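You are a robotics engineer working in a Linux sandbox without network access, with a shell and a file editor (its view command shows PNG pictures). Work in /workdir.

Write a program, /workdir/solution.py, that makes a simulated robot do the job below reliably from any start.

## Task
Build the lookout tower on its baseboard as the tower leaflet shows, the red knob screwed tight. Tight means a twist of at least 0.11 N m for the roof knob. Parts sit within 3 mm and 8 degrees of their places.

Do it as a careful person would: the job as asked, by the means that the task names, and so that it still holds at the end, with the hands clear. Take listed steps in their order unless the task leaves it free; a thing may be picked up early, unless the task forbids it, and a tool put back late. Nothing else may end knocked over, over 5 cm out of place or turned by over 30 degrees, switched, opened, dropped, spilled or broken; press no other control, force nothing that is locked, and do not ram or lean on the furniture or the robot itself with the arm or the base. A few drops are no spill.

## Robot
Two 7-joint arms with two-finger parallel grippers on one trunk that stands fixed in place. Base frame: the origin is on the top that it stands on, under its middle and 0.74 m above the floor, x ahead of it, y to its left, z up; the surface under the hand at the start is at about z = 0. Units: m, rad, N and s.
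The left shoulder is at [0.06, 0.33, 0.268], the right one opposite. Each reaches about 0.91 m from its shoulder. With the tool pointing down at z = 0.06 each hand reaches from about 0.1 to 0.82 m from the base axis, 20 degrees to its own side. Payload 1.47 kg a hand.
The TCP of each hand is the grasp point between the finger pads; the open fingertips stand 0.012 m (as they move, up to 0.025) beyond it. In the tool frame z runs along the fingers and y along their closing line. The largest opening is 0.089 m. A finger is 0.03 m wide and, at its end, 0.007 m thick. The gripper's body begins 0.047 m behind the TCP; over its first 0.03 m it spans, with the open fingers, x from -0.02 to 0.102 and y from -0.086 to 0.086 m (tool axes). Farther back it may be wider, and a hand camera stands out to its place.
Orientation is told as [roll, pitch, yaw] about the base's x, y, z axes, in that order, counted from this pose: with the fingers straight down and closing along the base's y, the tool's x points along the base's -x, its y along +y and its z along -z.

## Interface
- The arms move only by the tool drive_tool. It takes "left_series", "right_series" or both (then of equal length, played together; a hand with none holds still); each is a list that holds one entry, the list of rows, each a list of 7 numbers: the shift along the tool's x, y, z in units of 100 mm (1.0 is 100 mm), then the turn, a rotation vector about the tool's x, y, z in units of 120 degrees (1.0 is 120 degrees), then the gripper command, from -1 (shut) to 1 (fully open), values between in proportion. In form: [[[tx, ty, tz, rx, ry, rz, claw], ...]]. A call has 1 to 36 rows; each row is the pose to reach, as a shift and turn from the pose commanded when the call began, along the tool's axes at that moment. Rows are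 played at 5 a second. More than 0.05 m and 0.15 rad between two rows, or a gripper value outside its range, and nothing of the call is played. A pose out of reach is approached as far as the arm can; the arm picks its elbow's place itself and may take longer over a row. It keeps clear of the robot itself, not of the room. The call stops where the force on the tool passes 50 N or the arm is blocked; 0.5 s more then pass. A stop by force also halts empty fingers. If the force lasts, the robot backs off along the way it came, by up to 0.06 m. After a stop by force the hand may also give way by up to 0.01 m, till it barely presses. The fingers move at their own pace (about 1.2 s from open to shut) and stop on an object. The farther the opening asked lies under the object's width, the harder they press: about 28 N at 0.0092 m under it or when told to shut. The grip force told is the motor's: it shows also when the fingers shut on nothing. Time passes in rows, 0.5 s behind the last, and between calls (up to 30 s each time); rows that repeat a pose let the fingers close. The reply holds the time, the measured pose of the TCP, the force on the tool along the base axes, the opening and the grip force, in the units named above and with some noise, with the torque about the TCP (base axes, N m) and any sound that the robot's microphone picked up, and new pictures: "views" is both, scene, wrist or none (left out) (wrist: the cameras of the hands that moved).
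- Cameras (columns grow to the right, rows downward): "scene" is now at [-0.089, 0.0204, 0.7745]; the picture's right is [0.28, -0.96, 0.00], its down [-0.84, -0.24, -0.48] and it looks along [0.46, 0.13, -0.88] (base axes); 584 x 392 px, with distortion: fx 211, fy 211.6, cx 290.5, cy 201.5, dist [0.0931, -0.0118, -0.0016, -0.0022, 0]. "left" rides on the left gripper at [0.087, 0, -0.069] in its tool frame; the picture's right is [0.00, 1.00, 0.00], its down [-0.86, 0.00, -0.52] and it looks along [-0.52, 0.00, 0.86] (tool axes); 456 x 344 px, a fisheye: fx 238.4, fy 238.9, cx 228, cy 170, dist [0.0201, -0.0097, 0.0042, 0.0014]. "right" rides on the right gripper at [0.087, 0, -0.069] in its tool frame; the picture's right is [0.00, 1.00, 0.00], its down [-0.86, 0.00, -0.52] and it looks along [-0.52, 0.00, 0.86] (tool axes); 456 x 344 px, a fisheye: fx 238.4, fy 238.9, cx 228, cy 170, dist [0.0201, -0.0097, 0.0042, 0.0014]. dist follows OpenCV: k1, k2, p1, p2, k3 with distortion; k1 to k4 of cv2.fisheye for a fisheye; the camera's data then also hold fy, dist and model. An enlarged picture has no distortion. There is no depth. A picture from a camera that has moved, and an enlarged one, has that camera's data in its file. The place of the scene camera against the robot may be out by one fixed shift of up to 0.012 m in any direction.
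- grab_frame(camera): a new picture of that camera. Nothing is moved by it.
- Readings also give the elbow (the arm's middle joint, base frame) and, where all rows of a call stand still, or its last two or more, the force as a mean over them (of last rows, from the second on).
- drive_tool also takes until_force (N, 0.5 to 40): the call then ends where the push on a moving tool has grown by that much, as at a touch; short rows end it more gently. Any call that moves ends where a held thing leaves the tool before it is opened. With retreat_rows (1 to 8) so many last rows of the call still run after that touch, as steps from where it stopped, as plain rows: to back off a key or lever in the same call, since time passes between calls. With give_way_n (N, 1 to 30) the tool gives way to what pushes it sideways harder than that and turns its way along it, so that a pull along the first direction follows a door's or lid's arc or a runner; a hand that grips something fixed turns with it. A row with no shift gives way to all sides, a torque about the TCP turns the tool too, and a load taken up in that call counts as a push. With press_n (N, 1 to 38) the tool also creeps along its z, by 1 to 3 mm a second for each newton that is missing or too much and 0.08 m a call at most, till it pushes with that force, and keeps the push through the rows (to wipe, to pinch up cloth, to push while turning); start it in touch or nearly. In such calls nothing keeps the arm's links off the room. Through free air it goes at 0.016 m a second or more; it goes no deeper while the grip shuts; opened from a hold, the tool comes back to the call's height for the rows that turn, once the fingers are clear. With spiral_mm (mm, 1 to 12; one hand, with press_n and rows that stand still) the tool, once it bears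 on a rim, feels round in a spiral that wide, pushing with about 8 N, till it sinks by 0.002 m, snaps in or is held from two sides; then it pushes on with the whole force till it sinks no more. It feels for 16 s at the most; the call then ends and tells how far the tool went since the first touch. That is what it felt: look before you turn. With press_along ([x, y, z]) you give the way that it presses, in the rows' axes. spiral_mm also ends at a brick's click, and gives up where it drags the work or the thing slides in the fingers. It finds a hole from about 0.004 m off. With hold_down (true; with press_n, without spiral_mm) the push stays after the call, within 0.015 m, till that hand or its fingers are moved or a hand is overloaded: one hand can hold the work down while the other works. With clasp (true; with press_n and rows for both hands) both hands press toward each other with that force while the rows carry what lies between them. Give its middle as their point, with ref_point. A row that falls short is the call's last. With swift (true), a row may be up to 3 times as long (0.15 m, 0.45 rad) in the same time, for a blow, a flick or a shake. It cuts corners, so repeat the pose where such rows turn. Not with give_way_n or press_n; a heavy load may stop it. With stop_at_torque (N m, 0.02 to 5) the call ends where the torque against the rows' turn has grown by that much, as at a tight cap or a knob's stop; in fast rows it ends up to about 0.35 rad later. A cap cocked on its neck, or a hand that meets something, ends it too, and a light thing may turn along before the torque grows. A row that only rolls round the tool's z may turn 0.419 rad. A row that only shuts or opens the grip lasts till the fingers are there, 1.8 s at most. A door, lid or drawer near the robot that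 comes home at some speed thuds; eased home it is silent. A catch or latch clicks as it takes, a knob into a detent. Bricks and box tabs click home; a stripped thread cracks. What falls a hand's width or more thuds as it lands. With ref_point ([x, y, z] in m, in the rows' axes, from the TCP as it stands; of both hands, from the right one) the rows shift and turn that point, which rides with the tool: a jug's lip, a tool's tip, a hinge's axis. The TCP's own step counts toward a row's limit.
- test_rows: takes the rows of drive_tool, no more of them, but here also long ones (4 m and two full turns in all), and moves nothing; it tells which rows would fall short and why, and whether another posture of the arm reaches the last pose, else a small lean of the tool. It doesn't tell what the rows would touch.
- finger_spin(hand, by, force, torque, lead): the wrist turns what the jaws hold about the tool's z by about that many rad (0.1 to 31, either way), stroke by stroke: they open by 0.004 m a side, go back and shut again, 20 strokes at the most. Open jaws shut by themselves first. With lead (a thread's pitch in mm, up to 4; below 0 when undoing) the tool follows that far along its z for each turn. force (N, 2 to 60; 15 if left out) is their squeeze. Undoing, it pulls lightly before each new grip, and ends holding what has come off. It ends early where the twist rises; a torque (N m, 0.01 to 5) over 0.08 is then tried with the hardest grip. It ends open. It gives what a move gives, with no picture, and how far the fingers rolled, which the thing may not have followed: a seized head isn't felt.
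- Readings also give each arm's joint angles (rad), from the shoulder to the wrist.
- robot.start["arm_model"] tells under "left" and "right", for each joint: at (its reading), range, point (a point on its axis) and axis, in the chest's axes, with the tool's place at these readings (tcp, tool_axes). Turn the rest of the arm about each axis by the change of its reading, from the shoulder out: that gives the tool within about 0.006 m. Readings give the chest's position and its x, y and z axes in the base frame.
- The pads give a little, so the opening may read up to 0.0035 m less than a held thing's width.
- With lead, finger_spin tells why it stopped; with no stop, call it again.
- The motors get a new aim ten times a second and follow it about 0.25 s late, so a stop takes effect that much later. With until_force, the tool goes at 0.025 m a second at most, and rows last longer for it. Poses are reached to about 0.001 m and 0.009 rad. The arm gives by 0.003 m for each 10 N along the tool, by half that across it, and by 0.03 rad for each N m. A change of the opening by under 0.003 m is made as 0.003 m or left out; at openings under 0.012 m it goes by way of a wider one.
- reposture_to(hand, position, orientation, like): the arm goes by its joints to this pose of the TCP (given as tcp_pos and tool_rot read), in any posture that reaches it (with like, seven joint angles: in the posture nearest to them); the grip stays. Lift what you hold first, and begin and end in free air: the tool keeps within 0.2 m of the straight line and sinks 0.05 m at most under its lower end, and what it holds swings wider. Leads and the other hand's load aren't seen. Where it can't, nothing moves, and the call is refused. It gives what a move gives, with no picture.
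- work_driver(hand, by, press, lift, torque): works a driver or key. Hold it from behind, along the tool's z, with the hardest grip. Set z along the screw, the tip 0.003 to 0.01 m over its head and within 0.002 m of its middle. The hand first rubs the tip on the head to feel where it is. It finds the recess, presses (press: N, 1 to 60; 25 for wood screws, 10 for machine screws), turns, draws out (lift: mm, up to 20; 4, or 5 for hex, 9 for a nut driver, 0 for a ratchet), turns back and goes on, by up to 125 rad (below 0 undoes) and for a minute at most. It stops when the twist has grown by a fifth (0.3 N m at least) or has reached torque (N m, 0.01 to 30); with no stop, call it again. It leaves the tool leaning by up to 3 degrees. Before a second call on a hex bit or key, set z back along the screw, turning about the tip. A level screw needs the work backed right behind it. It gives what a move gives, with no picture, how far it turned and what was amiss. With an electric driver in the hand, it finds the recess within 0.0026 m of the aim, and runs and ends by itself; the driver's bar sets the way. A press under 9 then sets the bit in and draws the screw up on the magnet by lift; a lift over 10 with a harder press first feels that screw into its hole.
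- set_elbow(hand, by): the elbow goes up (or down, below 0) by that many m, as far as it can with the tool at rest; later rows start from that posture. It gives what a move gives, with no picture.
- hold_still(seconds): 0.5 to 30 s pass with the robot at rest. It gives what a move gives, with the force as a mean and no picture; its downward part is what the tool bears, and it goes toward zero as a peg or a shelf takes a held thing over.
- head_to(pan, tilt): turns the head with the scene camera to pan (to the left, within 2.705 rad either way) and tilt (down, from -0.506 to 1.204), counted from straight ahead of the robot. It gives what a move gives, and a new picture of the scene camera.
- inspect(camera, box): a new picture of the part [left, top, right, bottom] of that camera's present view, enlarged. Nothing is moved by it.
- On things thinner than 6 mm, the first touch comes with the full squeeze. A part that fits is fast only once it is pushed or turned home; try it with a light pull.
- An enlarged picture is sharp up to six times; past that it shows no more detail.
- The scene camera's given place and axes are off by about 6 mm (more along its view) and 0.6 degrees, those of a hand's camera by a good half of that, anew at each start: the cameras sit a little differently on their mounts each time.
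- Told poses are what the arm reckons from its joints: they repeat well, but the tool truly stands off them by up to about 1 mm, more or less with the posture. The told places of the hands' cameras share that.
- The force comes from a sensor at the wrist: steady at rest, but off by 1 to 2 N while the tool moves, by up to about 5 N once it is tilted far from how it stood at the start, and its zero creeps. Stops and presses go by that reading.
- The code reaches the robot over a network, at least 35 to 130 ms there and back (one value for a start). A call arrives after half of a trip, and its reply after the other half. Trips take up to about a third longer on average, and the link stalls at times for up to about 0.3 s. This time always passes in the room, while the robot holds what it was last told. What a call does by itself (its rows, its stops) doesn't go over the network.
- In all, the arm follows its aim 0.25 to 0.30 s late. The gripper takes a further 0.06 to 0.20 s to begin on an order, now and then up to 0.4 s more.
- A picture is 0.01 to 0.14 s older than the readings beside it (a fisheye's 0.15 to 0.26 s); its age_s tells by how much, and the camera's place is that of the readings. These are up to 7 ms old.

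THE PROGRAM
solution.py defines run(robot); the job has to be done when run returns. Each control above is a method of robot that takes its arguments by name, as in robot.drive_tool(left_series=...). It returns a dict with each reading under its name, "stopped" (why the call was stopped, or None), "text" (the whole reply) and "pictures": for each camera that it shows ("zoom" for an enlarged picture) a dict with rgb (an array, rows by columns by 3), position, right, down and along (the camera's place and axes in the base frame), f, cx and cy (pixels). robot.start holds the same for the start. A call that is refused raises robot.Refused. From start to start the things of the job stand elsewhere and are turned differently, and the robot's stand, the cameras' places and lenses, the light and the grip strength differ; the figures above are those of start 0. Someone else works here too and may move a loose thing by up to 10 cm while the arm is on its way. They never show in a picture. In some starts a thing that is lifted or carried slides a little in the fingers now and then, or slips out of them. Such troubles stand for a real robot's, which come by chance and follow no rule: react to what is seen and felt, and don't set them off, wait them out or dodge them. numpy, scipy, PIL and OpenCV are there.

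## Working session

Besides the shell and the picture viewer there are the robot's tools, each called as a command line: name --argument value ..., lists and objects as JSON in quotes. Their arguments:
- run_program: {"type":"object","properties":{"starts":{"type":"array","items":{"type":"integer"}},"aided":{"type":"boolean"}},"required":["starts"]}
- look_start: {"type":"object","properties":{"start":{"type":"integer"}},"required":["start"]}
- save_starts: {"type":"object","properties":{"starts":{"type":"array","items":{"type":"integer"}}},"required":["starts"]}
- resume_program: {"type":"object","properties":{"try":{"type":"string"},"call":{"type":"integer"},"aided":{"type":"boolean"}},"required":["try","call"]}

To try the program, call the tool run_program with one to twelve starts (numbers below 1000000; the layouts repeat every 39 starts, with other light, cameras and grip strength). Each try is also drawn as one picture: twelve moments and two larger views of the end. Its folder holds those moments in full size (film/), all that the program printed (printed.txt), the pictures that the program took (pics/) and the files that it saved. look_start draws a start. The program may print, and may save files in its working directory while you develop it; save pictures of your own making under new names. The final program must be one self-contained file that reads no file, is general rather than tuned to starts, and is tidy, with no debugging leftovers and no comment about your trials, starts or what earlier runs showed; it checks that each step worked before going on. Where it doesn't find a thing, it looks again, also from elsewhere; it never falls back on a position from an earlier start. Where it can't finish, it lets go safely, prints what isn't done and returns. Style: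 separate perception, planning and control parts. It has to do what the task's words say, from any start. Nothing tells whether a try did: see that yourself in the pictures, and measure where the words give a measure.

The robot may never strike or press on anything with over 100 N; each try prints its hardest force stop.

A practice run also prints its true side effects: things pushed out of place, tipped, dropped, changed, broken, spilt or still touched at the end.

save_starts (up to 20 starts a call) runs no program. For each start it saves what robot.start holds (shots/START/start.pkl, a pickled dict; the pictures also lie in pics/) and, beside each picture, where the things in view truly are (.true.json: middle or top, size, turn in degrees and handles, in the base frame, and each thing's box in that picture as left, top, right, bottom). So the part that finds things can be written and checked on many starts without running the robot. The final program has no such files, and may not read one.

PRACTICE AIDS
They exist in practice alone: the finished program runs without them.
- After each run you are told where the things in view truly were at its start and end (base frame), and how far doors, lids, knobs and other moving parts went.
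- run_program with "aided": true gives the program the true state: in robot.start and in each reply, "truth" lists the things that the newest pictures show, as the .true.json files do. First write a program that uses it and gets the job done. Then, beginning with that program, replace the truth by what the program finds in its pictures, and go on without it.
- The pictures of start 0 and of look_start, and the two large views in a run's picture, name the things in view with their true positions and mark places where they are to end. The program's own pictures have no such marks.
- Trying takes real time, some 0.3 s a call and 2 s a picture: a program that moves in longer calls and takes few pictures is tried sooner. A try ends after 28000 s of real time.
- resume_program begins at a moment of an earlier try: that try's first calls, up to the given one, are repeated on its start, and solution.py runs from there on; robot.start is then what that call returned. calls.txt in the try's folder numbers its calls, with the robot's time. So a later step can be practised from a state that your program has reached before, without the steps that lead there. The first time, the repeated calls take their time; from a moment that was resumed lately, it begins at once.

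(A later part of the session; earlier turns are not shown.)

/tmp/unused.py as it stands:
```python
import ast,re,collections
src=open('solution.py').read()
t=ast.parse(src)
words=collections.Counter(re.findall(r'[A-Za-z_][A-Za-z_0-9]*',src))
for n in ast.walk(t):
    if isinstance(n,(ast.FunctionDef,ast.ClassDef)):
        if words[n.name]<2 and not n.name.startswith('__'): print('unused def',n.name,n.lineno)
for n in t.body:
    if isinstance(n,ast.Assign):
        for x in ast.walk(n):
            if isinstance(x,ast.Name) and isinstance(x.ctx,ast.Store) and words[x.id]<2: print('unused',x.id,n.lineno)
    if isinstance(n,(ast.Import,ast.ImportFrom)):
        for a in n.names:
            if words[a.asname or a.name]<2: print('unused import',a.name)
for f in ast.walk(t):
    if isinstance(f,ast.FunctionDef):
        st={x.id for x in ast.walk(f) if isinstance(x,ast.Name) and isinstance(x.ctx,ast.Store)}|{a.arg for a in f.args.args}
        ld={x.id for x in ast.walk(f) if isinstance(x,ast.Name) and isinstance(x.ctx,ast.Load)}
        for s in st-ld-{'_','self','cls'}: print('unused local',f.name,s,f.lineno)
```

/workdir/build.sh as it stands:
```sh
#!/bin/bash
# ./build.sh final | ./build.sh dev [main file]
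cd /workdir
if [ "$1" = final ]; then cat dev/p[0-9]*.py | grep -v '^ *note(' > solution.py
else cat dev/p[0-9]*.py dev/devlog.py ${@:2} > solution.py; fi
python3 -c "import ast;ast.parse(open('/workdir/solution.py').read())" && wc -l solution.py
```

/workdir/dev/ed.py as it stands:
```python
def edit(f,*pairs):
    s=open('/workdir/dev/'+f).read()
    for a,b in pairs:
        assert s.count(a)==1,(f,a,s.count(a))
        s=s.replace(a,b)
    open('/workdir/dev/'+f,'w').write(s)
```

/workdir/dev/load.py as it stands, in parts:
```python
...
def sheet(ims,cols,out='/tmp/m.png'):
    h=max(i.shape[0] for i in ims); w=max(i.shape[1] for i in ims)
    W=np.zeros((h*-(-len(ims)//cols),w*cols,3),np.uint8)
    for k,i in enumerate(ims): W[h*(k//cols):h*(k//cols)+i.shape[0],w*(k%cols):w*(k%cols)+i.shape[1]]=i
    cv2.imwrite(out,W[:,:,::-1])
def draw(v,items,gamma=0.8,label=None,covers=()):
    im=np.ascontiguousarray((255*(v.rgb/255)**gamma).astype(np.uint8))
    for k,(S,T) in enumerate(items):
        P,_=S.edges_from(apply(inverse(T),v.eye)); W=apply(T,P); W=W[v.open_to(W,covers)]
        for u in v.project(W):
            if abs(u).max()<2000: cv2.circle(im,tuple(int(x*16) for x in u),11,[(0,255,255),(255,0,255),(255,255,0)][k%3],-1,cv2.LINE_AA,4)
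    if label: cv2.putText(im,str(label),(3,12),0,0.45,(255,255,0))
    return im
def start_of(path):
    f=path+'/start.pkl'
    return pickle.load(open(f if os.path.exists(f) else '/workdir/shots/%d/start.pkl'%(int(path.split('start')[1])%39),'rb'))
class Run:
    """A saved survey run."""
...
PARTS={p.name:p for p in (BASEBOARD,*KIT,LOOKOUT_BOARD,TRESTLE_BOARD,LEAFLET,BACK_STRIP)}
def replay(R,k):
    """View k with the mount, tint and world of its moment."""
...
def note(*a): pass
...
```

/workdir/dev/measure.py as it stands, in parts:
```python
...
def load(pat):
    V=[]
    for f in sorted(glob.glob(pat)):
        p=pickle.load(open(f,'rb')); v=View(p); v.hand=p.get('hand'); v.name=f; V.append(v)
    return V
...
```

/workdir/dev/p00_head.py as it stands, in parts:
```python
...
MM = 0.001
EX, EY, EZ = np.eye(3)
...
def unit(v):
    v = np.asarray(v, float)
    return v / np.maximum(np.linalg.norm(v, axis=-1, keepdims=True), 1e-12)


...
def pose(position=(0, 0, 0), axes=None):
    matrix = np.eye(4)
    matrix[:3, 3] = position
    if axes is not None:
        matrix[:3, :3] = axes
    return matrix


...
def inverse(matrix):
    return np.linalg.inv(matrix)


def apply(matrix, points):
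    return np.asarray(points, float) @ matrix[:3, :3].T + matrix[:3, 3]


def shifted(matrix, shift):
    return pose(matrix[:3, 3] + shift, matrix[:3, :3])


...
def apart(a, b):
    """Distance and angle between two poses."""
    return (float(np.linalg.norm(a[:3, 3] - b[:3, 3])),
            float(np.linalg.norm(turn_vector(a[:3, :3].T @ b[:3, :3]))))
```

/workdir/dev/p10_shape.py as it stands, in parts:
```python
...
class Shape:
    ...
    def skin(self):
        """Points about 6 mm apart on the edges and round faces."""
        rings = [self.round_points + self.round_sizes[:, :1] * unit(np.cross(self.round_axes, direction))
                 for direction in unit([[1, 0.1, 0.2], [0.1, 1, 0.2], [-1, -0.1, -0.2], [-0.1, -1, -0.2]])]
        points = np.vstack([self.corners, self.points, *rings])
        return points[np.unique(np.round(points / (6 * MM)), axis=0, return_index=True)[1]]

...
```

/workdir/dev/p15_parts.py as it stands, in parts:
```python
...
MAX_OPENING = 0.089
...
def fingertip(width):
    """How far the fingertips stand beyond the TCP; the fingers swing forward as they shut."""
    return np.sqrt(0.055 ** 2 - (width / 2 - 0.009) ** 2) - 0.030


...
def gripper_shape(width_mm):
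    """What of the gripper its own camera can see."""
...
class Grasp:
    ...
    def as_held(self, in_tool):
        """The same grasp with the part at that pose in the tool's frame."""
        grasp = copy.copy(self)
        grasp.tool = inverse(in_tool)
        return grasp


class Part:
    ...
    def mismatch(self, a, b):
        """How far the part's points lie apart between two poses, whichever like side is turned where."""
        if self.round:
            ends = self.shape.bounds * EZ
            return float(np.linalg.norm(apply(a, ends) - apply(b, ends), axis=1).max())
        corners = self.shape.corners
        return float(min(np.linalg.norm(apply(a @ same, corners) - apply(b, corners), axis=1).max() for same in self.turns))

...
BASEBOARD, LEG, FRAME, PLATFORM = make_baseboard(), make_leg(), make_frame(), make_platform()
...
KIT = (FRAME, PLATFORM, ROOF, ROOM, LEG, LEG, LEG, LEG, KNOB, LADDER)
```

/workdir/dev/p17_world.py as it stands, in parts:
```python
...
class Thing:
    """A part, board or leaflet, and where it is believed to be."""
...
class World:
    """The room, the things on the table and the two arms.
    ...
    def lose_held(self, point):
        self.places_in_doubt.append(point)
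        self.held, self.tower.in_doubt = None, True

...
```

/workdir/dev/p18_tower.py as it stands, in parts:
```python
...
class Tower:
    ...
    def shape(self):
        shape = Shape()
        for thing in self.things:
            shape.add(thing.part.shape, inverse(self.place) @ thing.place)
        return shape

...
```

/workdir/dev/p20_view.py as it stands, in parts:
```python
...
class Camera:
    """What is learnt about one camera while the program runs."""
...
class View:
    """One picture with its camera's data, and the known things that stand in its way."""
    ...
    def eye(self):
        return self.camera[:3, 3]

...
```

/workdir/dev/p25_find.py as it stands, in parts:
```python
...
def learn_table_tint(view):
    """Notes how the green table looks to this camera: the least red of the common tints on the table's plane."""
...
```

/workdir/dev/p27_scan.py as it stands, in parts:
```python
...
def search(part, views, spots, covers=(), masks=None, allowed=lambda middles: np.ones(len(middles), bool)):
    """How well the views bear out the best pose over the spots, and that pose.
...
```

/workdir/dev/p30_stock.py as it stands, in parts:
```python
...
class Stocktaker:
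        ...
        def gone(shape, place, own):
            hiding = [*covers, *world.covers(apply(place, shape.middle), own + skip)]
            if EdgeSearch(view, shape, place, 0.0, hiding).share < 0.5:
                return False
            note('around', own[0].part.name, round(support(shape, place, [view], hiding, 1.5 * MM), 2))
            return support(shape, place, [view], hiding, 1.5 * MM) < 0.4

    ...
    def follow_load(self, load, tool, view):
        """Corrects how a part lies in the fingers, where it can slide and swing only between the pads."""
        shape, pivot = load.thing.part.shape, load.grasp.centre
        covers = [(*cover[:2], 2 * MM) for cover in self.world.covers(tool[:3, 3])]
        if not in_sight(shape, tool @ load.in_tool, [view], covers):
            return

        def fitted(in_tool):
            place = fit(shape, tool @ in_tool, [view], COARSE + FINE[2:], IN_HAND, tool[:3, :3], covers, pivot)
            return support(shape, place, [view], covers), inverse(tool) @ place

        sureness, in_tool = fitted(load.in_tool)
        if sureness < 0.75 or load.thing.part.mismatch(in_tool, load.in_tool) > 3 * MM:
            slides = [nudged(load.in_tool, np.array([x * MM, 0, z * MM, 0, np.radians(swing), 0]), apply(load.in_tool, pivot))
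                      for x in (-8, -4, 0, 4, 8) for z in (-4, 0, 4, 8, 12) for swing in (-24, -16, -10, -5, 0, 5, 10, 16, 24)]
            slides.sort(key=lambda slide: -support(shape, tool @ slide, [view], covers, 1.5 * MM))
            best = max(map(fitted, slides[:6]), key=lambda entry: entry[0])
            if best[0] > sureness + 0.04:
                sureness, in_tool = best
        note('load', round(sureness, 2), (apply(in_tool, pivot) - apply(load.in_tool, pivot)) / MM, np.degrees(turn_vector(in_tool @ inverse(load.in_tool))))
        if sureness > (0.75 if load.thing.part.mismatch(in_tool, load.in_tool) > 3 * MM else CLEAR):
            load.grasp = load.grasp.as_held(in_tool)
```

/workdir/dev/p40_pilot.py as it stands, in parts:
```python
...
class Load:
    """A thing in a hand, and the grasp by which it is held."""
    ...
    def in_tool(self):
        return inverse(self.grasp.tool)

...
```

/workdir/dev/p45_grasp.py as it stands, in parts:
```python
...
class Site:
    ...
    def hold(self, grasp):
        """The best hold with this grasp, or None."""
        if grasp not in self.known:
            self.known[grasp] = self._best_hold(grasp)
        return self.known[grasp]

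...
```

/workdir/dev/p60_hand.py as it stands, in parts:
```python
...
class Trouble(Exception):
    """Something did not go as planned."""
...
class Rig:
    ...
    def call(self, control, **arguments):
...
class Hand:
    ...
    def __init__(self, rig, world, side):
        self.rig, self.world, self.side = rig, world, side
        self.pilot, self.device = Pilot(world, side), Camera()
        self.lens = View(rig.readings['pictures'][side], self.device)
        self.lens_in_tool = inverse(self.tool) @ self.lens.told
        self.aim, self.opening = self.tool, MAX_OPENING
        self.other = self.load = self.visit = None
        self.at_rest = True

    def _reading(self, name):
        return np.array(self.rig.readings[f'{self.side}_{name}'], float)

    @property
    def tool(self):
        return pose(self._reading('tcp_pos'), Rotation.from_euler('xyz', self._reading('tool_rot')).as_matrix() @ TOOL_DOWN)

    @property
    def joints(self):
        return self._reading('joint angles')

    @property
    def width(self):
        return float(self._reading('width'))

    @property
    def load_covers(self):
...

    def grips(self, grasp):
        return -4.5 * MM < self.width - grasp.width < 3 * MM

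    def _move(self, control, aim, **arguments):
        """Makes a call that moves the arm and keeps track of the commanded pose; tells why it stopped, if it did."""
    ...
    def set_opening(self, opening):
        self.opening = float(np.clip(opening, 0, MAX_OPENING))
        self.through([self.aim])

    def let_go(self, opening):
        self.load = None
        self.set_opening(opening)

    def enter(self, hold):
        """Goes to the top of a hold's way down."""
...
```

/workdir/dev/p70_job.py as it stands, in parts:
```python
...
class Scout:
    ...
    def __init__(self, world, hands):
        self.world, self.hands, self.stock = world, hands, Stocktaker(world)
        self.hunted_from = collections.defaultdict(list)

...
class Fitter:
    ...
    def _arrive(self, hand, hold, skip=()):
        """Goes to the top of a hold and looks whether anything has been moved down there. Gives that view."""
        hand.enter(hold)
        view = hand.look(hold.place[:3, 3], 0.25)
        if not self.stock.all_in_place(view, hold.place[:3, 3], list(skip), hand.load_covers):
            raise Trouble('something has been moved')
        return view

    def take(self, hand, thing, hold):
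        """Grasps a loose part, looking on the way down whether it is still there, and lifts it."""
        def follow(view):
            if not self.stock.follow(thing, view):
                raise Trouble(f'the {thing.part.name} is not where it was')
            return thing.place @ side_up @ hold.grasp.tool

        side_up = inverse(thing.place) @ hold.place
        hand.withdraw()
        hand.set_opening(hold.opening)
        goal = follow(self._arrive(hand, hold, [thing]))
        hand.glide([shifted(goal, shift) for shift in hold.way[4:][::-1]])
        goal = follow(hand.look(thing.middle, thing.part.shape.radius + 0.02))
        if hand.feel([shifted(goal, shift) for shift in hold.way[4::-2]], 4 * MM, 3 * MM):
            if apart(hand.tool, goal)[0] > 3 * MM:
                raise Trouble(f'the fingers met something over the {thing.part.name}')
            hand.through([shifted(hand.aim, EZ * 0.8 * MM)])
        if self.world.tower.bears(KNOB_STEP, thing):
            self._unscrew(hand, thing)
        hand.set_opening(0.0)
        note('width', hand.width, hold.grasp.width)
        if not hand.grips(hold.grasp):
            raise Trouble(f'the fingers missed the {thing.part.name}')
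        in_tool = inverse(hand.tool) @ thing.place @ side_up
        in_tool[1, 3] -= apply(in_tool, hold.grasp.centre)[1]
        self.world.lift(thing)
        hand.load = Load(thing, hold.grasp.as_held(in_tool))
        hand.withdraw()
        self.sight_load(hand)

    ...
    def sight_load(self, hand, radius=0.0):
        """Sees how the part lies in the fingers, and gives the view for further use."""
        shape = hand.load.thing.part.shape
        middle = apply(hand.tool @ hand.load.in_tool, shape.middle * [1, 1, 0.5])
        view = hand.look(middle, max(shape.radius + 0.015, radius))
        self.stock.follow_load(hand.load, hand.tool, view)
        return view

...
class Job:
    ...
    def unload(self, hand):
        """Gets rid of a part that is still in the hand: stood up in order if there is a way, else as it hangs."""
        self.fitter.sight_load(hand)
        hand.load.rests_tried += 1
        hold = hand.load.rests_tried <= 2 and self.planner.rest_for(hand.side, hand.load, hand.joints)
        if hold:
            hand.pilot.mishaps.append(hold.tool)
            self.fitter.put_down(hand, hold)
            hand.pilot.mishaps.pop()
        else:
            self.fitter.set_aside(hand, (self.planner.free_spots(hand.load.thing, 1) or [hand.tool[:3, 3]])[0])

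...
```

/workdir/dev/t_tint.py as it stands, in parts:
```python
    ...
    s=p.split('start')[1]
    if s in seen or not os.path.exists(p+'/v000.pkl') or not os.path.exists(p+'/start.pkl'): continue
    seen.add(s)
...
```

```bash
cd /workdir && cat runs/0{22,23,24,26,31}_*/log.txt | grep -a " load " | awk '{b=int($3*10)/10; c[b]++} END{for(k in c) print k, c[k]}' | sort; grep -a " load " runs/0{22,23,24,26,31}_*/log.txt | awk '$3<0.6' | head -40; ls runs/031_start66 | head -5; ls runs/0{22,23,24,26,31}_*/v0*.pkl 2>/dev/null | cut -c6-8 | uniq -c
```

```text
0.5 4
0.6 17
0.7 106
0.8 572
0.9 1233
1 28
runs/024_start50/log.txt:#355 load 0.58 [0.62,0.39,-0.82] [0.07,0.28,-0.07]
runs/026_start63/log.txt:#155 load 0.57 [-9.1,0.28,-4.05] [-0.04,-17.37,0.]
runs/026_start63/log.txt:#175 load 0.55 [9.21,0.62,12.92] [-0.29,-16.21,0.03]
runs/031_start73/log.txt:#386 load 0.57 [0.24,-0.82,-2.22] [-0.02,0.46,-0.01]
calls.txt
film
film.png
log.txt
pics
   1104 022
   1184 023
   1197 024
   1198 026
   1199 031
```

```bash
cd /workdir && grep -a -h -B2 "slipped out" runs/0{22,23,24,26,31}_*/log.txt | grep -a "^    \." | awk '{print $3}' | sort | uniq -c
python - <<'E'
import sys; sys.path.insert(0,'/workdir/dev')
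from ed import edit
import inspect; print(inspect.getsource(edit))
E
python - <<'E'
import glob,re
out=[]
for f in sorted(glob.glob('/workdir/runs/0[23][12346]_*/log.txt')):
    w0=None
    for l in open(f,errors='ignore'):
        m=re.match(r'#(\d+) width (\S+) (\S+)',l)
        if m: w0=float(m[2]); n=m[1]; g=m[3]; d=0; continue
        m=re.search(r' w=([\d.]+)',l)
        if m and w0 is not None:
            w=float(m[1])
            if w>w0+0.004 or w<w0-0.005 or 'finge' in l: out.append((round(d*1000,1),f[14:25],n,g)); w0=None
            elif abs(w-w0)>abs(d): d=w-w0
out.sort(); print(len(out)); print(out[:14]); print(out[-8:])
E
```

```text
     21 drive
     11 repos
def edit(f,*pairs):
    s=open('/workdir/dev/'+f).read()
    for a,b in pairs:
        assert s.count(a)==1,(f,a,s.count(a))
        s=s.replace(a,b)
    open('/workdir/dev/'+f,'w').write(s)

727
[(-4.0, '023_start31', '261', '0.056'), (-0.7, '031_start71', '118', '0.014'), (-0.7, '031_start71', '393', '0.014'), (-0.6, '024_start27', '330', '0.026'), (-0.6, '026_start58', '444', '0.026'), (-0.6, '031_start72', '664', '0.04'), (-0.5, '022_start22', '148', '0.014'), (-0.4, '023_start15', '139', '0.014'), (-0.4, '023_start15', '209', '0.014'), (-0.4, '023_start23', '77', '0.014'), (-0.4, '023_start39', '333', '0.026'), (-0.4, '024_start40', '367', '0.026'), (-0.4, '024_start42', '123', '0.014'), (-0.4, '024_start42', '86', '0.014')]
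[(0, '036_start94', '541', '0.028'), (0, '036_start94', '571', '0.026'), (0, '036_start94', '597', '0.026'), (0, '036_start94', '654', '0.04'), (0, '036_start94', '695', '0.04'), (0, '036_start94', '720', '0.04'), (0.4, '024_start46', '340', '0.026'), (0.5, '022_start19', '217', '0.014')]
```

```bash
cd /workdir && grep -a -h -B2 "slipped out" runs/0*/log.txt | grep -a "^    \." | grep -a -o " w=[0-9.]*" | tr '\n' ' '; python - <<'E'
import sys; sys.path.insert(0,'/workdir/dev')
from load import *
for p in set(KIT): print(p.name, sorted({round(g.width/MM,1) for g in p.grasps}))
E
grep -n "Load(\|\.grips(\|lose_held" dev/p*.py; grep -n "def lose_held" -A10 dev/p17_world.py
```

```text
 w=0.0  w=0.0225  w=0.0  w=0.0  w=0.0  w=0.0  w=0.0  w=0.0089  w=0.0083  w=0.0  w=0.0  w=0.0128  w=0.0235  w=0.0  w=0.0156  w=0.0449  w=0.0296  w=0.0  w=0.0  w=0.0  w=0.0  w=0.0  w=0.0  w=0.0  w=0.0023  w=0.0  w=0.0  w=0.0  w=0.0  w=0.0  w=0.0068  w=0.0  w=0.0  w=0.0  w=0.0  w=0.0  w=0.0275  w=0.0  w=0.0073  w=0.0026  w=0.0059  w=0.0284  w=0.0  w=0.0 leg [14.0, 20.0, 48.0]
lookout room [56.0]
knob [26.0, 33.0, 34.3, 36.6]
brace frame [10.0, 24.0]
platform [11.5]
roof [28.0, 84.0]
ladder [9.0, 40.0, 50.0]
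dev/p17_world.py:80:    def lose_held(self, point):
dev/p45_grasp.py:71:        load = Load(self.thing, grasp)
dev/p45_grasp.py:175:                and pilot.route(pick.high, transfer.put.high, pick.grasp.width, Load(transfer.thing, pick.grasp)))
dev/p60_hand.py:75:        if self.load and not self.grips(self.load.grasp):
dev/p70_job.py:172:        if not hand.grips(hold.grasp):
dev/p70_job.py:177:        hand.load = Load(thing, hold.grasp.as_held(in_tool))
dev/p70_job.py:233:        self.world.lose_held(hand.tool[:3, 3])
dev/p70_job.py:314:        if hand.load and not hand.grips(hand.load.grasp):
dev/p70_job.py:315:            self.world.lose_held(hand.tool[:3, 3])
80:    def lose_held(self, point):
81-        self.places_in_doubt.append(point)
82-        self.held, self.tower.in_doubt = None, True
83-
84-    def forget(self, thing):
85-        """Gives up the belief in where a part is; it has to be looked for again."""
86-        self.parts.remove(thing)
87-        self.places_in_doubt.append(thing.middle)
88-
89-    def bound_wall_by(self, thing):
90-        """A well measured part shows that the left wall is no nearer than the part's far side."""
```

```bash
cd /workdir/dev && cp p30_stock.py /tmp/p30_old.py && python - <<'E'
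from ed import edit
edit('p30_stock.py',("""            slides.sort(key=lambda slide:""","""            slides += [shifted(load.in_tool, -tool[2, :3] * sink * MM) for sink in range(16, 76, 3)]
            slides.sort(key=lambda slide:"""))
edit('p60_hand.py',
("""        self.aim, self.opening = self.tool, MAX_OPENING
""","""        self.aim, self.opening, self.grip_width = self.tool, MAX_OPENING, 0.0
"""),
("""    @property
    def load_covers(self):""","""    @property
    def is_shut(self):
        return self.width < 2.5 * MM

    @property
    def load_covers(self):"""),
("""    def grips(self, grasp):
        return -4.5 * MM < self.width - grasp.width < 3 * MM

""","""    def _check_grip(self):
        \"\"\"A change of the opening shows that the part in the hand has slid or is gone.\"\"\"
        if self.load and abs(self.width - self.grip_width) > 1.5 * MM:
            self.rig.call('hold_still', seconds=1.2)
            self.grip_width = self.width
            raise Trouble(f'the {self.load.thing.part.name} slipped {"out of" if self.is_shut else "in"} the fingers')

"""),
("""        if self.load and not self.grips(self.load.grasp):
            raise Trouble(f'the {self.load.thing.part.name} slipped out of the fingers')
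""","""        self._check_grip()
"""),
("""    def let_go(self, opening):""","""    def grip(self, grasp):
        \"\"\"Shuts the fingers, and tells whether they stop at the grasp's width.\"\"\"
        self.set_opening(0.0)
        self.grip_width = self.width
        return -4.5 * MM < self.width - grasp.width < 3 * MM

    def let_go(self, opening):"""))
edit('p70_job.py',
("""        hand.set_opening(0.0)
        note('width', hand.width, hold.grasp.width)
        if not hand.grips(hold.grasp):
            raise Trouble(f'the fingers missed the {thing.part.name}')
""","""        if not hand.grip(hold.grasp):
            raise Trouble(f'the fingers missed the {thing.part.name}')
        note('width', hand.width, hold.grasp.width)
"""),
("""        hand.enter(hold)
        view =""","""        hand.enter(hold)
        if hand.load:
            self.sight_load(hand)
        view ="""),
("""        if hand.load and not hand.grips(hand.load.grasp):
            self.world.lose_held(hand.tool[:3, 3])
            hand.load = None
        if hand.visit and not hand.load:
            hand.let_go(hand.visit.opening)
""","""        if hand.load and hand.is_shut:
            self.world.lose_held(hand.tool[:3, 3])
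            hand.load = None
        if hand.load:
            self.sight_load(hand)
        elif hand.visit:
            hand.let_go(hand.visit.opening)
"""),
("""        self.fitter.sight_load(hand)
        hand.load.rests_tried += 1""","""        hand.load.rests_tried += 1"""))
E
cat > t_slide.py <<'E'
import sys; sys.path.insert(0,'/workdir/dev')
from load import *
import load as L
from PIL import Image
np.set_printoptions(precision=1,suppress=True)
New=Stocktaker
ns=dict(vars(L)); exec(open('/tmp/p30_old.py').read(),ns); Old=ns['Stocktaker']
part=int(sys.argv[1])
if part==0:
    dev=Camera()
    def view(n):
        j=json.load(open(f'/workdir/runs/037_start106/pics/{n}_zoom.json')); j['rgb']=np.array(Image.open(f'/workdir/runs/037_start106/pics/{n}_zoom.png').convert('RGB'))
        return j
    learn_table_tint(View(view(350),dev))
    w=World(start_of('/x/037_start106'),0.7)
    for n in (360,364,390,395,400,405,410):
        T=View(view(n),dev).told
        y=unit(T[:3,0]*[1,1,0]); z=-EZ; x=np.cross(y,z)
        tool=pose(T[:3,3]-0.087*x+0.069*z,np.array([x,y,z]).T)
        v=View(view(n),dev,[(gripper_shape(8),tool,1*MM)])
        out=[]
        for S in (Old,New):
            g=PLATFORM.grasps[0]; ld=Load(Thing(PLATFORM,np.eye(4)),g); S(w).follow_load(ld,tool,v)
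            out.append((ld.in_tool[:3,3]-inverse(g.tool)[:3,3])/MM)
        print(n,*out)
n=diff=0
for path in sorted(glob.glob('/workdir/runs/0[23][1346]_start*'))[part::2]:
    if not os.path.exists(path+'/v000.pkl') or '036_' in path: continue
    R=Run(path)
    for k,r in enumerate(R.recs):
        if r['load'] is None or r['radius']>0.2: continue
        r,v=replay(R,k); p=PARTS[r['load'][0]]
        g=min(p.grasps,key=lambda g:np.dot(apart(g.tool,inverse(r['load'][1])),(1,0.05))).as_held(r['load'][1])
        res=[]
        for S in (Old,New):
            ld=Load(Thing(p,np.eye(4)),g); S(R.world).follow_load(ld,r['tool'],v); res.append(ld.in_tool)
        n+=1
        if p.mismatch(*res)>0.3*MM: diff+=1; print(path,k,p.name,p.mismatch(*res)/MM)
print(n,diff)
E
(OMP_NUM_THREADS=1 python t_slide.py 0 > /tmp/s0.txt 2>&1 &  OMP_NUM_THREADS=1 python t_slide.py 1 > /tmp/s1.txt 2>&1; wait); cat /tmp/s0.txt /tmp/s1.txt
```

```text
360 [0. 0. 0.] [ 2.7  1.5 54. ]
364 [0. 0. 0.] [ 3.1  0.7 53.7]
390 [0. 0. 0.] [0. 0. 0.]
395 [0. 0. 0.] [0. 0. 0.]
400 [0. 0. 0.] [0. 0. 0.]
405 [0. 0. 0.] [0. 0. 0.]
410 [0. 0. 0.] [0. 0. 0.]
/workdir/runs/031_start65 92 knob 43.71328354560374
790 1
/workdir/runs/024_start46 64 platform 0.8206552297731893
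/workdir/runs/026_start63 34 leg 41.47342652648101
/workdir/runs/026_start63 46 leg 37.62964487514373
/workdir/runs/031_start73 93 knob 42.440726714007035
793 4
```

```bash
cd /workdir/dev && cat > /tmp/b.py <<'E'
import sys; sys.path.insert(0,'/workdir/dev')
from load import *
import load as L
np.set_printoptions(precision=1,suppress=True)
L.note=print
New=Stocktaker
ns=dict(vars(L)); exec(open('/tmp/p30_old.py').read(),ns); Old=ns['Stocktaker']
ims=[]
for path,k in (('031_start65',92),('026_start63',34),('026_start63',46),('031_start73',93)):
    R=Run('/workdir/runs/'+path)
    r,v=replay(R,k); p=PARTS[r['load'][0]]
    g=min(p.grasps,key=lambda g:np.dot(apart(g.tool,inverse(r['load'][1])),(1,0.05))).as_held(r['load'][1])
    res=[]
    print(path,k,r['width'],r['t'])
    for S in (Old,New):
        ld=Load(Thing(p,np.eye(4)),g); S(R.world).follow_load(ld,r['tool'],v); res.append((p.shape,r['tool']@ld.in_tool))
    ims.append(draw(v,res,gamma=0.6,label=path))
sheet(ims,4)
E
python /tmp/b.py
```

```text
031_start65 92 0.0252 757.9
load 0.67 [-0.2 -0.2  0.3] [-0. -0. -0.]
load 0.84 [29.   0.5 32.1] [-0.1  1.3 -0. ]
026_start63 34 0.0136 240.8
load 0.64 [-9.4  0.2 -0.2] [ -0.  -17.4   0. ]
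load 0.91 [12.8  0.7 39.4] [-0.  -1.6  0. ]
026_start63 46 0.0136 335.4
load 0.54 [ 9.4  0.8 12.9] [ -0.2 -16.3   0. ]
load 0.89 [11.1  0.4 35.8] [ 0.7 -1.9 -0.2]
031_start73 93 0.0256 747.5
load 0.57 [ 0.2 -0.8 -2.2] [-0.   0.5 -0. ]
load 0.78 [27.5  0.1 29.8] [-0.   1.4 -0. ]
```

View /tmp/m.png

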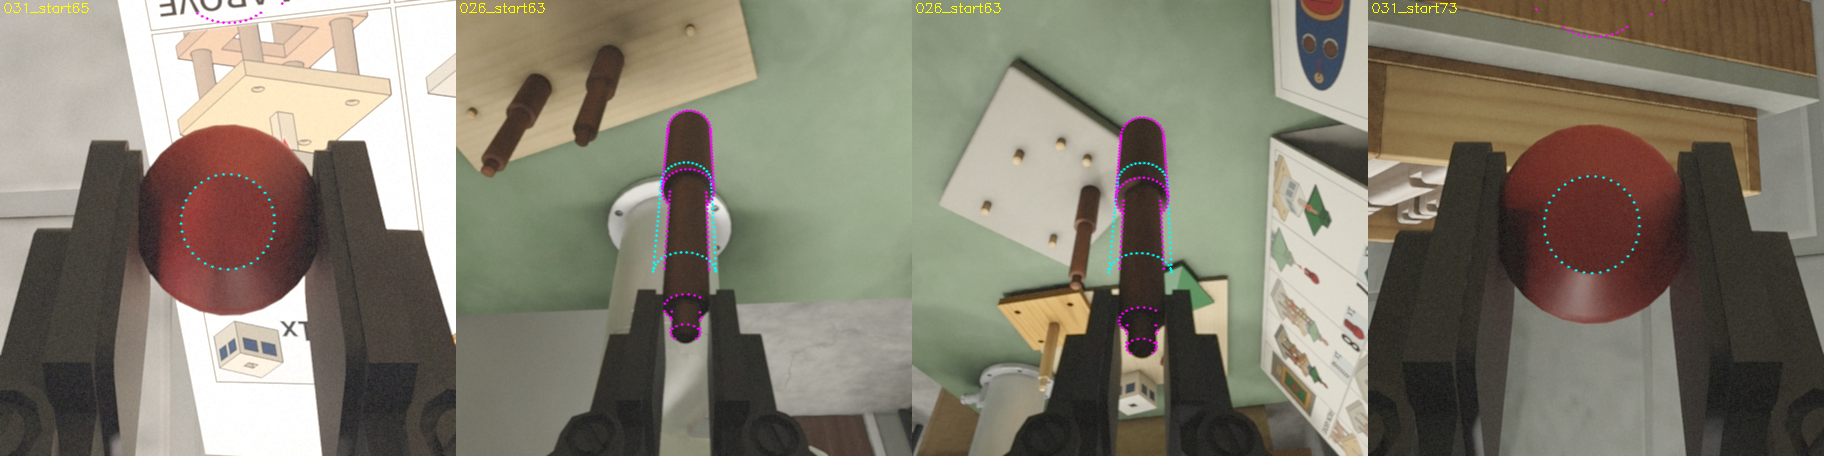

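```bash
cd /workdir/dev && python - <<'E'
from ed import edit
edit('p30_stock.py',("""            slides += [shifted(load.in_tool, -tool[2, :3] * sink * MM) for sink in range(16, 76, 3)]
""","""            deepest = apply(tool, load.points)[:, 2].max() - tool[2, 3] + 6 * MM
            slides += [shifted(load.in_tool, -tool[2, :3] * sink) for sink in np.arange(16 * MM, deepest, 3 * MM)]
"""))
E
(OMP_NUM_THREADS=1 python t_slide.py 0 > /tmp/s0.txt 2>&1 &  OMP_NUM_THREADS=1 python t_slide.py 1 > /tmp/s1.txt 2>&1; wait); cat /tmp/s0.txt /tmp/s1.txt; grep -a -v "^ " ../runs/026_start63/log.txt | sed -n '/#13[0-9]/,/#21[0-9]/p' | head -40
```

```text
360 [0. 0. 0.] [0. 0. 0.]
364 [0. 0. 0.] [0. 0. 0.]
390 [0. 0. 0.] [0. 0. 0.]
395 [0. 0. 0.] [0. 0. 0.]
400 [0. 0. 0.] [0. 0. 0.]
405 [0. 0. 0.] [0. 0. 0.]
410 [0. 0. 0.] [0. 0. 0.]
790 0
/workdir/runs/024_start46 64 platform 0.8206552297731893
793 1
#133 TROUBLE leg 2 the hand met something
#144 tower [-0.31,1.38,0.06] 0.6876 0.88
#144 seat leg 1 [0.22,0.1,0.56] 0.2 0.94
#153 review [0.29,0.09,0.02] []
#155 load 0.57 [-9.1,0.28,-4.05] [-0.04,-17.37,0.]
#161 around brace frame 0.88
#161 around leg 0.76
#161 around leg 0.82
#161 around ladder 0.78
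#163 TROUBLE leg 2 the hand met something
#166 load 0.7 [-12.22,0.37,-0.92] [-0.11,-18.23,0.01]
#170 around baseboard 0.85
#172 TROUBLE leg 2 the hand met something
#175 load 0.55 [9.21,0.62,12.92] [-0.29,-16.21,0.03]
#190 tower [-0.46,-0.38,-0.03] 0.03441 0.89
#190 seat leg 1 [0.21,0.1,0.23] 0.1 0.93
#190 find leg 0.04 (array([0.2772, 0.0143, 0.1464]), np.float64(4.804091118544854))
#199 board lookout board 0 False
#199 find leg 0.84 (array([0.3995, 0.2353, 0.0001]), np.float64(0.030629232317159402))
#199 review [0.4,0.24,0.02] []
#199 transfer leg 2 leg at [0.399 0.235 0.058] tilt 0 left 0deg/42/0.0>0deg/42/0.5
#204 around brace frame 0.78
#204 around leg 0.9
#204 around ladder 0.83
#204 follow leg [-0.11,-0.21,0.] 0.78
#207 follow leg [1.22,1.7,0.] 0.79
#209 width 0.0136 0.014
#212 load 0.87 [-0.82,0.36,-0.48] [0.04,0.63,-0.]
```

```bash
cd /workdir/dev && python - <<'E'
from load import *
for p in set(KIT):
    for g in [g for g in p.grasps if g.fits][:3]:
        print(p.name,'top',round(p.shape.skin[:,2].max()/MM),'centre',g.centre/MM,'tcp',round(g.tool[2,3]/MM),'tip',round(fingertip(g.width)/MM,1))
E
```

```text
leg top 115 centre [ 0.  0. 80.] tcp 87 tip 25.0
leg top 115 centre [ 0.  0. 80.] tcp 87 tip 25.0
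leg top 115 centre [ 0.  0. 80.] tcp 87 tip 25.0
platform top 104 centre [ 0.  0. 60.] tcp 67 tip 24.9
platform top 104 centre [ 0.  0. 60.] tcp 67 tip 24.9
platform top 104 centre [ 0.  0. 60.] tcp 67 tip 24.9
knob top 33 centre [ 0.  0. 23.] tcp 35 tip 24.9
brace frame top 10 centre [ 0. 37.  5.] tcp 26 tip 24.9
brace frame top 10 centre [ 0. 37.  5.] tcp 26 tip 24.9
brace frame top 10 centre [ 0. 37.  5.] tcp 27 tip 24.9
roof top 36 centre [ 0.  0. 30.] tcp 48 tip 24.8
roof top 36 centre [ 0.  0. 31.] tcp 52 tip 24.8
lookout room top 44 centre [ 0.  0. 36.] tcp 51 tip 21.6
lookout room top 44 centre [ 0.  0. 30.] tcp 40 tip 21.6
lookout room top 44 centre [ 0.  0. 30.] tcp 38 tip 21.6
ladder top 136 centre [  0.   0. 128.] tcp 141 tip 23.9
ladder top 136 centre [  0.   0. 130.] tcp 143 tip 23.9
ladder top 136 centre [  0.   0. 130.] tcp 143 tip 23.9
```

```bash
cd /workdir/dev && python - <<'E'
from ed import edit
edit('p30_stock.py',("""apply(tool, load.points)[:, 2].max() - tool[2, 3] + 6 * MM
""","""apply(tool, load.points)[:, 2].max() - apply(tool, EZ * fingertip(load.grasp.width))[2] - 3 * MM
"""))
E
(OMP_NUM_THREADS=1 python t_slide.py 0 > /tmp/s0.txt 2>&1 &  OMP_NUM_THREADS=1 python t_slide.py 1 > /tmp/s1.txt 2>&1; wait); cat /tmp/s0.txt /tmp/s1.txt; cd .. && ./build.sh dev
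```

```text
360 [0. 0. 0.] [ 2.7  1.5 54. ]
364 [0. 0. 0.] [ 3.1  0.7 53.7]
390 [0. 0. 0.] [0. 0. 0.]
395 [0. 0. 0.] [0. 0. 0.]
400 [0. 0. 0.] [0. 0. 0.]
405 [0. 0. 0.] [0. 0. 0.]
410 [0. 0. 0.] [0. 0. 0.]
790 0
/workdir/runs/024_start46 64 platform 0.8206552297731893
/workdir/runs/026_start63 34 leg 41.47342652648101
/workdir/runs/026_start63 46 leg 37.62964487514373
793 3
2900 solution.py
```

run_program --starts '[106,63]'

```text
start 106: the program ran to its end; ended at 961 s after 453 calls; force stops 0; side effects: none; picture: runs/038_start106/film.png
truly, at the start (base frame, m): tower baseboard middle [0.29, 0.122, 0.018], turned 143.0 degrees; tower leg middle [0.205, 0.503, 0.067], turned -91.0 degrees; tower leg middle [0.204, 0.441, 0.067], turned -91.0 degrees; tower leg middle [0.204, 0.379, 0.067], turned -91.0 degrees; tower leg middle [0.203, 0.317, 0.067], turned -91.0 degrees; brace frame middle [0.345, 0.458, 0.022], turned -91.0 degrees; tower platform middle [0.182, -0.096, 0.061], turned -127.0 degrees; lookout room middle [0.219, -0.242, 0.031], turned -86.0 degrees; tower roof middle [0.427, -0.185, 0.027], turned -32.0 degrees; toy ladder middle [0.367, 0.368, 0.077], turned -33.0 degrees; roof knob middle [0.347, -0.244, 0.021], turned -72.0 degrees; tower leaflet middle [0.604, -0.125, 0.133], turned -90.0 degrees; lookout board middle [0.33, -0.172, 0.005], turned -81.0 degrees; steamer leaflet middle [0.604, 0.335, 0.133], turned -90.0 degrees; trestle board middle [0.294, 0.409, 0.009], turned -91.0 degrees
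truly, at the end (base frame, m): tower baseboard middle [0.29, 0.122, 0.018], turned 143.0 degrees; tower leg middle [0.331, 0.117, 0.079], turned 172.0 degrees; tower leg middle [0.274, 0.16, 0.079], turned -174.0 degrees; tower leg middle [0.231, 0.102, 0.079], turned -163.0 degrees; tower leg middle [0.289, 0.059, 0.079], turned -146.0 degrees; brace frame middle [0.281, 0.11, 0.074], turned 143.0 degrees; tower platform middle [0.281, 0.11, 0.178], turned -37.0 degrees; lookout room middle [0.281, 0.11, 0.16], turned 142.0 degrees; tower roof middle [0.281, 0.11, 0.2], turned 52.0 degrees; toy ladder middle [0.322, 0.164, 0.089], turned -37.0 degrees; roof knob middle [0.281, 0.11, 0.234], turned -54.0 degrees; long rough log middle [0.218, -0.62, 0.137], turned -91.0 degrees; long notched log middle [0.372, -0.599, 0.145], turned -91.0 degrees; short rough log middle [0.172, -0.6, 0.137], turned -92.0 degrees; longest rough log middle [0.305, -0.65, 0.137], turned -89.0 degrees; shortest rough log middle [0.125, -0.59, 0.137], turned -90.0 degrees
The knob took a twist of 0.18 N m.
The tower is built.
calls 453 pics 110 cpu 78

start 63: the program ran to its end; ended at 1096 s after 525 calls; force stops 0; side effects: none; picture: runs/038_start63/film.png
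truly, at the start (base frame, m): tower baseboard middle [0.293, 0.047, 0.018], turned 126.0 degrees; tower leg middle [0.201, 0.474, 0.067], turned -75.0 degrees; tower leg middle [0.217, 0.414, 0.067], turned -75.0 degrees; tower leg middle [0.233, 0.355, 0.067], turned -75.0 degrees; tower leg middle [0.25, 0.295, 0.067], turned -75.0 degrees; brace frame middle [0.347, 0.47, 0.022], turned -75.0 degrees; tower platform middle [0.205, -0.161, 0.061], turned 88.0 degrees; lookout room middle [0.255, -0.362, 0.031], turned -165.0 degrees; tower roof middle [0.364, -0.155, 0.027], turned 18.0 degrees; toy ladder middle [0.33, 0.343, 0.077], turned -173.0 degrees; roof knob middle [0.333, -0.306, 0.021], turned 128.0 degrees; tower leaflet middle [0.578, -0.18, 0.133], turned -95.0 degrees; steamer leaflet middle [0.604, 0.285, 0.133], turned -90.0 degrees; trestle board middle [0.312, 0.408, 0.009], turned -75.0 degrees; lookout board middle [0.284, -0.256, 0.005], turned -97.0 degrees
truly, at the end (base frame, m): tower baseboard middle [0.292, 0.047, 0.018], turned 126.0 degrees; tower leg middle [0.331, 0.031, 0.079], turned -180.0 degrees; tower leg middle [0.23, 0.046, 0.079], turned -167.0 degrees; tower leg middle [0.273, -0.012, 0.079], turned 149.0 degrees; tower leg middle [0.288, 0.089, 0.079], turned 132.0 degrees; brace frame middle [0.28, 0.038, 0.074], turned 126.0 degrees; tower platform middle [0.28, 0.038, 0.178], turned -144.0 degrees; lookout room middle [0.28, 0.038, 0.16], turned 126.0 degrees; tower roof middle [0.28, 0.039, 0.2], turned 126.0 degrees; toy ladder middle [0.335, 0.078, 0.089], turned 126.0 degrees; roof knob middle [0.28, 0.038, 0.234], turned -73.0 degrees; long notched log middle [0.372, -0.649, 0.145], turned -91.0 degrees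; short rough log middle [0.172, -0.65, 0.137], turned -92.0 degrees; long rough log middle [0.218, -0.67, 0.137], turned -91.0 degrees; shortest rough log middle [0.125, -0.64, 0.137], turned -90.0 degrees; long notched log middle [0.407, -0.65, 0.145], turned -91.0 degrees
truly, parts that move: mitre lock knob turns from 0 (shut) to 120 (open) degrees: -0 at the start, -0 to -0 on the way, -0 at the end
roof: something has been moved
The knob took a twist of 0.19 N m.
ladder: the ladder has shifted in the fingers
The tower is built.
calls 525 pics 130 cpu 84
```

```bash
cd /workdir && grep -a " load " runs/038_*/log.txt | awk '{print $3}' | sort | head -8 | tr '\n' ' '; grep -a -v "^ " runs/038_start63/log.txt | grep -a -v around | tail -42; grep -a -h " load " runs/038_start106/log.txt | head -24
```

```text
0.69 0.71 0.77 0.77 0.77 0.78 0.8 0.81 #412 load 0.94 [-0.49,-0.3,0.45] [0.1,0.06,-0.]
#412 tower [-0.02,0.53,0.01] -0.03852 0.78
#415 load 0.92 [0.02,0.21,-0.03] [0.02,0.08,-0.]
#415 tower [-0.14,-0.01,0.01] 0.002024 0.76
#417 short knob -0.1 [-0.,0.76]
#418 spin False [2.18,-0.27,7.66]
#420 spin False [-1.02,2.43,-2.54]
#422 spin True [-0.02,1.73,-0.04]
#429 twist 0.07 [1.,-0.8,7.7]
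#431 twist 0.07 [0.8,-0.6,8.1]
#433 twist 0.09 [1.,-0.6,8.1]
#435 twist 0.15 [1.,-1.,8.2]
#437 twist 0.19 [0.3,-1.1,7.6]
#443 tower [0.24,0.3,0.01] -0.5127 0.82
#443 seat knob [-0.71,0.02,-0.88] 0.5 0.94
#443 transfer ladder ladder at [0.33  0.342 0.077] tilt 0 left 30deg/68/0.1>30deg/68/0.1
#450 follow ladder [1.1,0.43,-0.] 0.61
#453 follow ladder [-1.16,0.72,-0.] 0.78
#455 width 0.04 0.04
#458 load 0.86 [-7.36,0.62,11.83] [0.25,-0.43,0.44]
#458 TROUBLE ladder the ladder has shifted in the fingers
#459 load 0.87 [0.19,0.09,-0.22] [-0.03,-0.06,0.18]
#470 review [0.33,0.08,0.02] []
#476 load 0.87 [-0.08,0.03,0.23] [-0.04,0.22,0.1]
#480 load 0.83 [0.22,0.04,0.] [-0.03,-0.1,0.01]
#482 put down [0.48,-0.34,-1.01]
#484 transfer ladder ladder at [0.32  0.335 0.077] tilt 0 left 15deg/68/0.1>15deg/68/0.5
#489 follow ladder [-0.39,-0.97,-0.] 0.72
#492 follow ladder [0.45,0.03,-0.01] 0.74
#494 width 0.04 0.04
#497 load 0.82 [0.25,0.37,0.58] [0.36,-0.76,0.06]
#501 load 0.84 [1.1,0.44,2.09] [-0.1,-0.87,0.11]
#506 load 0.88 [0.13,-0.2,-0.25] [0.03,-0.16,0.07]
#506 tower [0.08,-0.41,-0.] 0.08428 0.82
#509 load 0.88 [0.18,-0.07,-0.02] [0.01,-0.05,0.06]
#509 tower [-0.25,-0.16,-0.] 0.0667 0.79
#511 short ladder -0.6 [0.5,-0.41]
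#515 tower [0.54,0.22,0.01] -0.1238 0.82
#515 seat ladder [-0.04,0.09,0.72] 0.5 0.86
#524 tower [-0.24,-0.07,0.01] 0.01982 0.76
#524 seat ladder [-0.15,0.13,-0.9] 0.2 0.79
#524 seat knob [0.27,0.05,0.35] 0.1 0.81
#80 load 0.92 [-0.86,-0.03,-0.39] [-0.26,0.61,0.07]
#84 load 0.99 [0.02,-0.28,-0.27] [-0.08,0.1,0.02]
#89 load 0.98 [0.74,-0.15,-0.02] [-0.01,-0.05,0.]
#92 load 0.97 [-0.42,-0.09,-0.24] [-0.01,-0.07,0.]
#111 load 0.96 [-0.36,-0.51,-0.41] [0.04,0.49,-0.01]
#115 load 0.97 [0.35,-0.2,-0.08] [0.02,0.18,-0.]
#120 load 0.99 [-0.26,0.27,-0.29] [-0.05,0.02,0.01]
#123 load 0.98 [0.22,-0.09,0.04] [0.02,-0.13,-0.]
#142 load 0.96 [-1.13,-0.33,-1.04] [-0.03,0.86,0.02]
#146 load 0.97 [0.35,-0.05,-0.17] [-0.04,0.07,0.03]
#151 load 0.99 [0.21,0.2,0.04] [-0.01,-0.2,0.01]
#154 load 0.98 [-0.03,-0.27,-0.01] [0.01,-0.02,-0.]
#173 load 0.95 [-0.68,-0.46,-0.72] [-0.04,0.87,0.02]
#177 load 0.98 [0.09,-0.28,-0.08] [-0.07,0.03,0.04]
#182 load 0.96 [0.09,0.38,-0.17] [-0.02,-0.02,0.01]
#185 load 0.94 [-0.22,-0.1,-0.03] [0.02,-0.16,-0.01]
#204 load 0.98 [0.48,-0.6,-1.56] [-0.13,-0.25,-0.23]
#208 load 0.97 [0.,0.15,0.25] [-0.23,0.12,0.05]
#213 load 0.96 [0.24,0.26,0.09] [-0.06,0.05,-0.]
#216 load 0.95 [0.06,-0.41,0.1] [-0.03,-0.01,-0.03]
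#239 load 0.94 [-0.64,-0.32,-0.75] [-0.1,0.15,-0.]
#243 load 0.95 [0.46,-0.19,0.06] [-0.01,0.39,-0.04]
#248 load 0.92 [-0.38,0.17,-0.08] [-0.04,-0.05,0.06]
#251 load 0.91 [0.,0.1,0.15] [-0.04,0.03,0.01]
```

```bash
cd /workdir && ./build.sh final && python /tmp/unused.py; awk 'length>130' solution.py | wc -l; grep -n "note(\|describe\|open(\|pickle\|truth\|^ *#" solution.py | head -20; sed -n 1,32p solution.py; cp solution.py dev/solution_039.py
```

```text
2821 solution.py
unused def run 2814
unused local _opening grasp 1904
0
19:# ======================================================================================
20:# Geometry
21:# ======================================================================================
115:# ======================================================================================
116:# Models of the parts, the arms and the table
117:# ======================================================================================
903:# ======================================================================================
904:# Perception
905:# ======================================================================================
907:# Bounds of View.tint, counted from the tint of the table as the same camera sees it.
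1585:# ======================================================================================
1586:# Planning
1587:# ======================================================================================
2119:# ======================================================================================
2120:# Control
2121:# ======================================================================================
2379:# ======================================================================================
2380:# The job
2381:# ======================================================================================
"""Builds the toy lookout tower: legs, brace frame, platform, room, roof, knob, ladder.

The sections are geometry, models, perception, planning, control and the job itself. Parts are found by
fitting their edges to pictures from the hands' cameras, carried over by whichever hand has a free way,
lowered by sight and touch, and looked at again on their seats.
"""
import collections
import copy
import functools
import heapq
import itertools

import cv2
import numpy as np
from scipy import ndimage
from scipy.spatial.transform import Rotation


# ======================================================================================
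# Geometry
# ======================================================================================

MM = 0.001
EX, EY, EZ = np.eye(3)
TOOL_DOWN = np.diag([-1.0, 1.0, -1.0])


def unit(v):
    v = np.asarray(v, float)
    return v / np.maximum(np.linalg.norm(v, axis=-1, keepdims=True), 1e-12)
```

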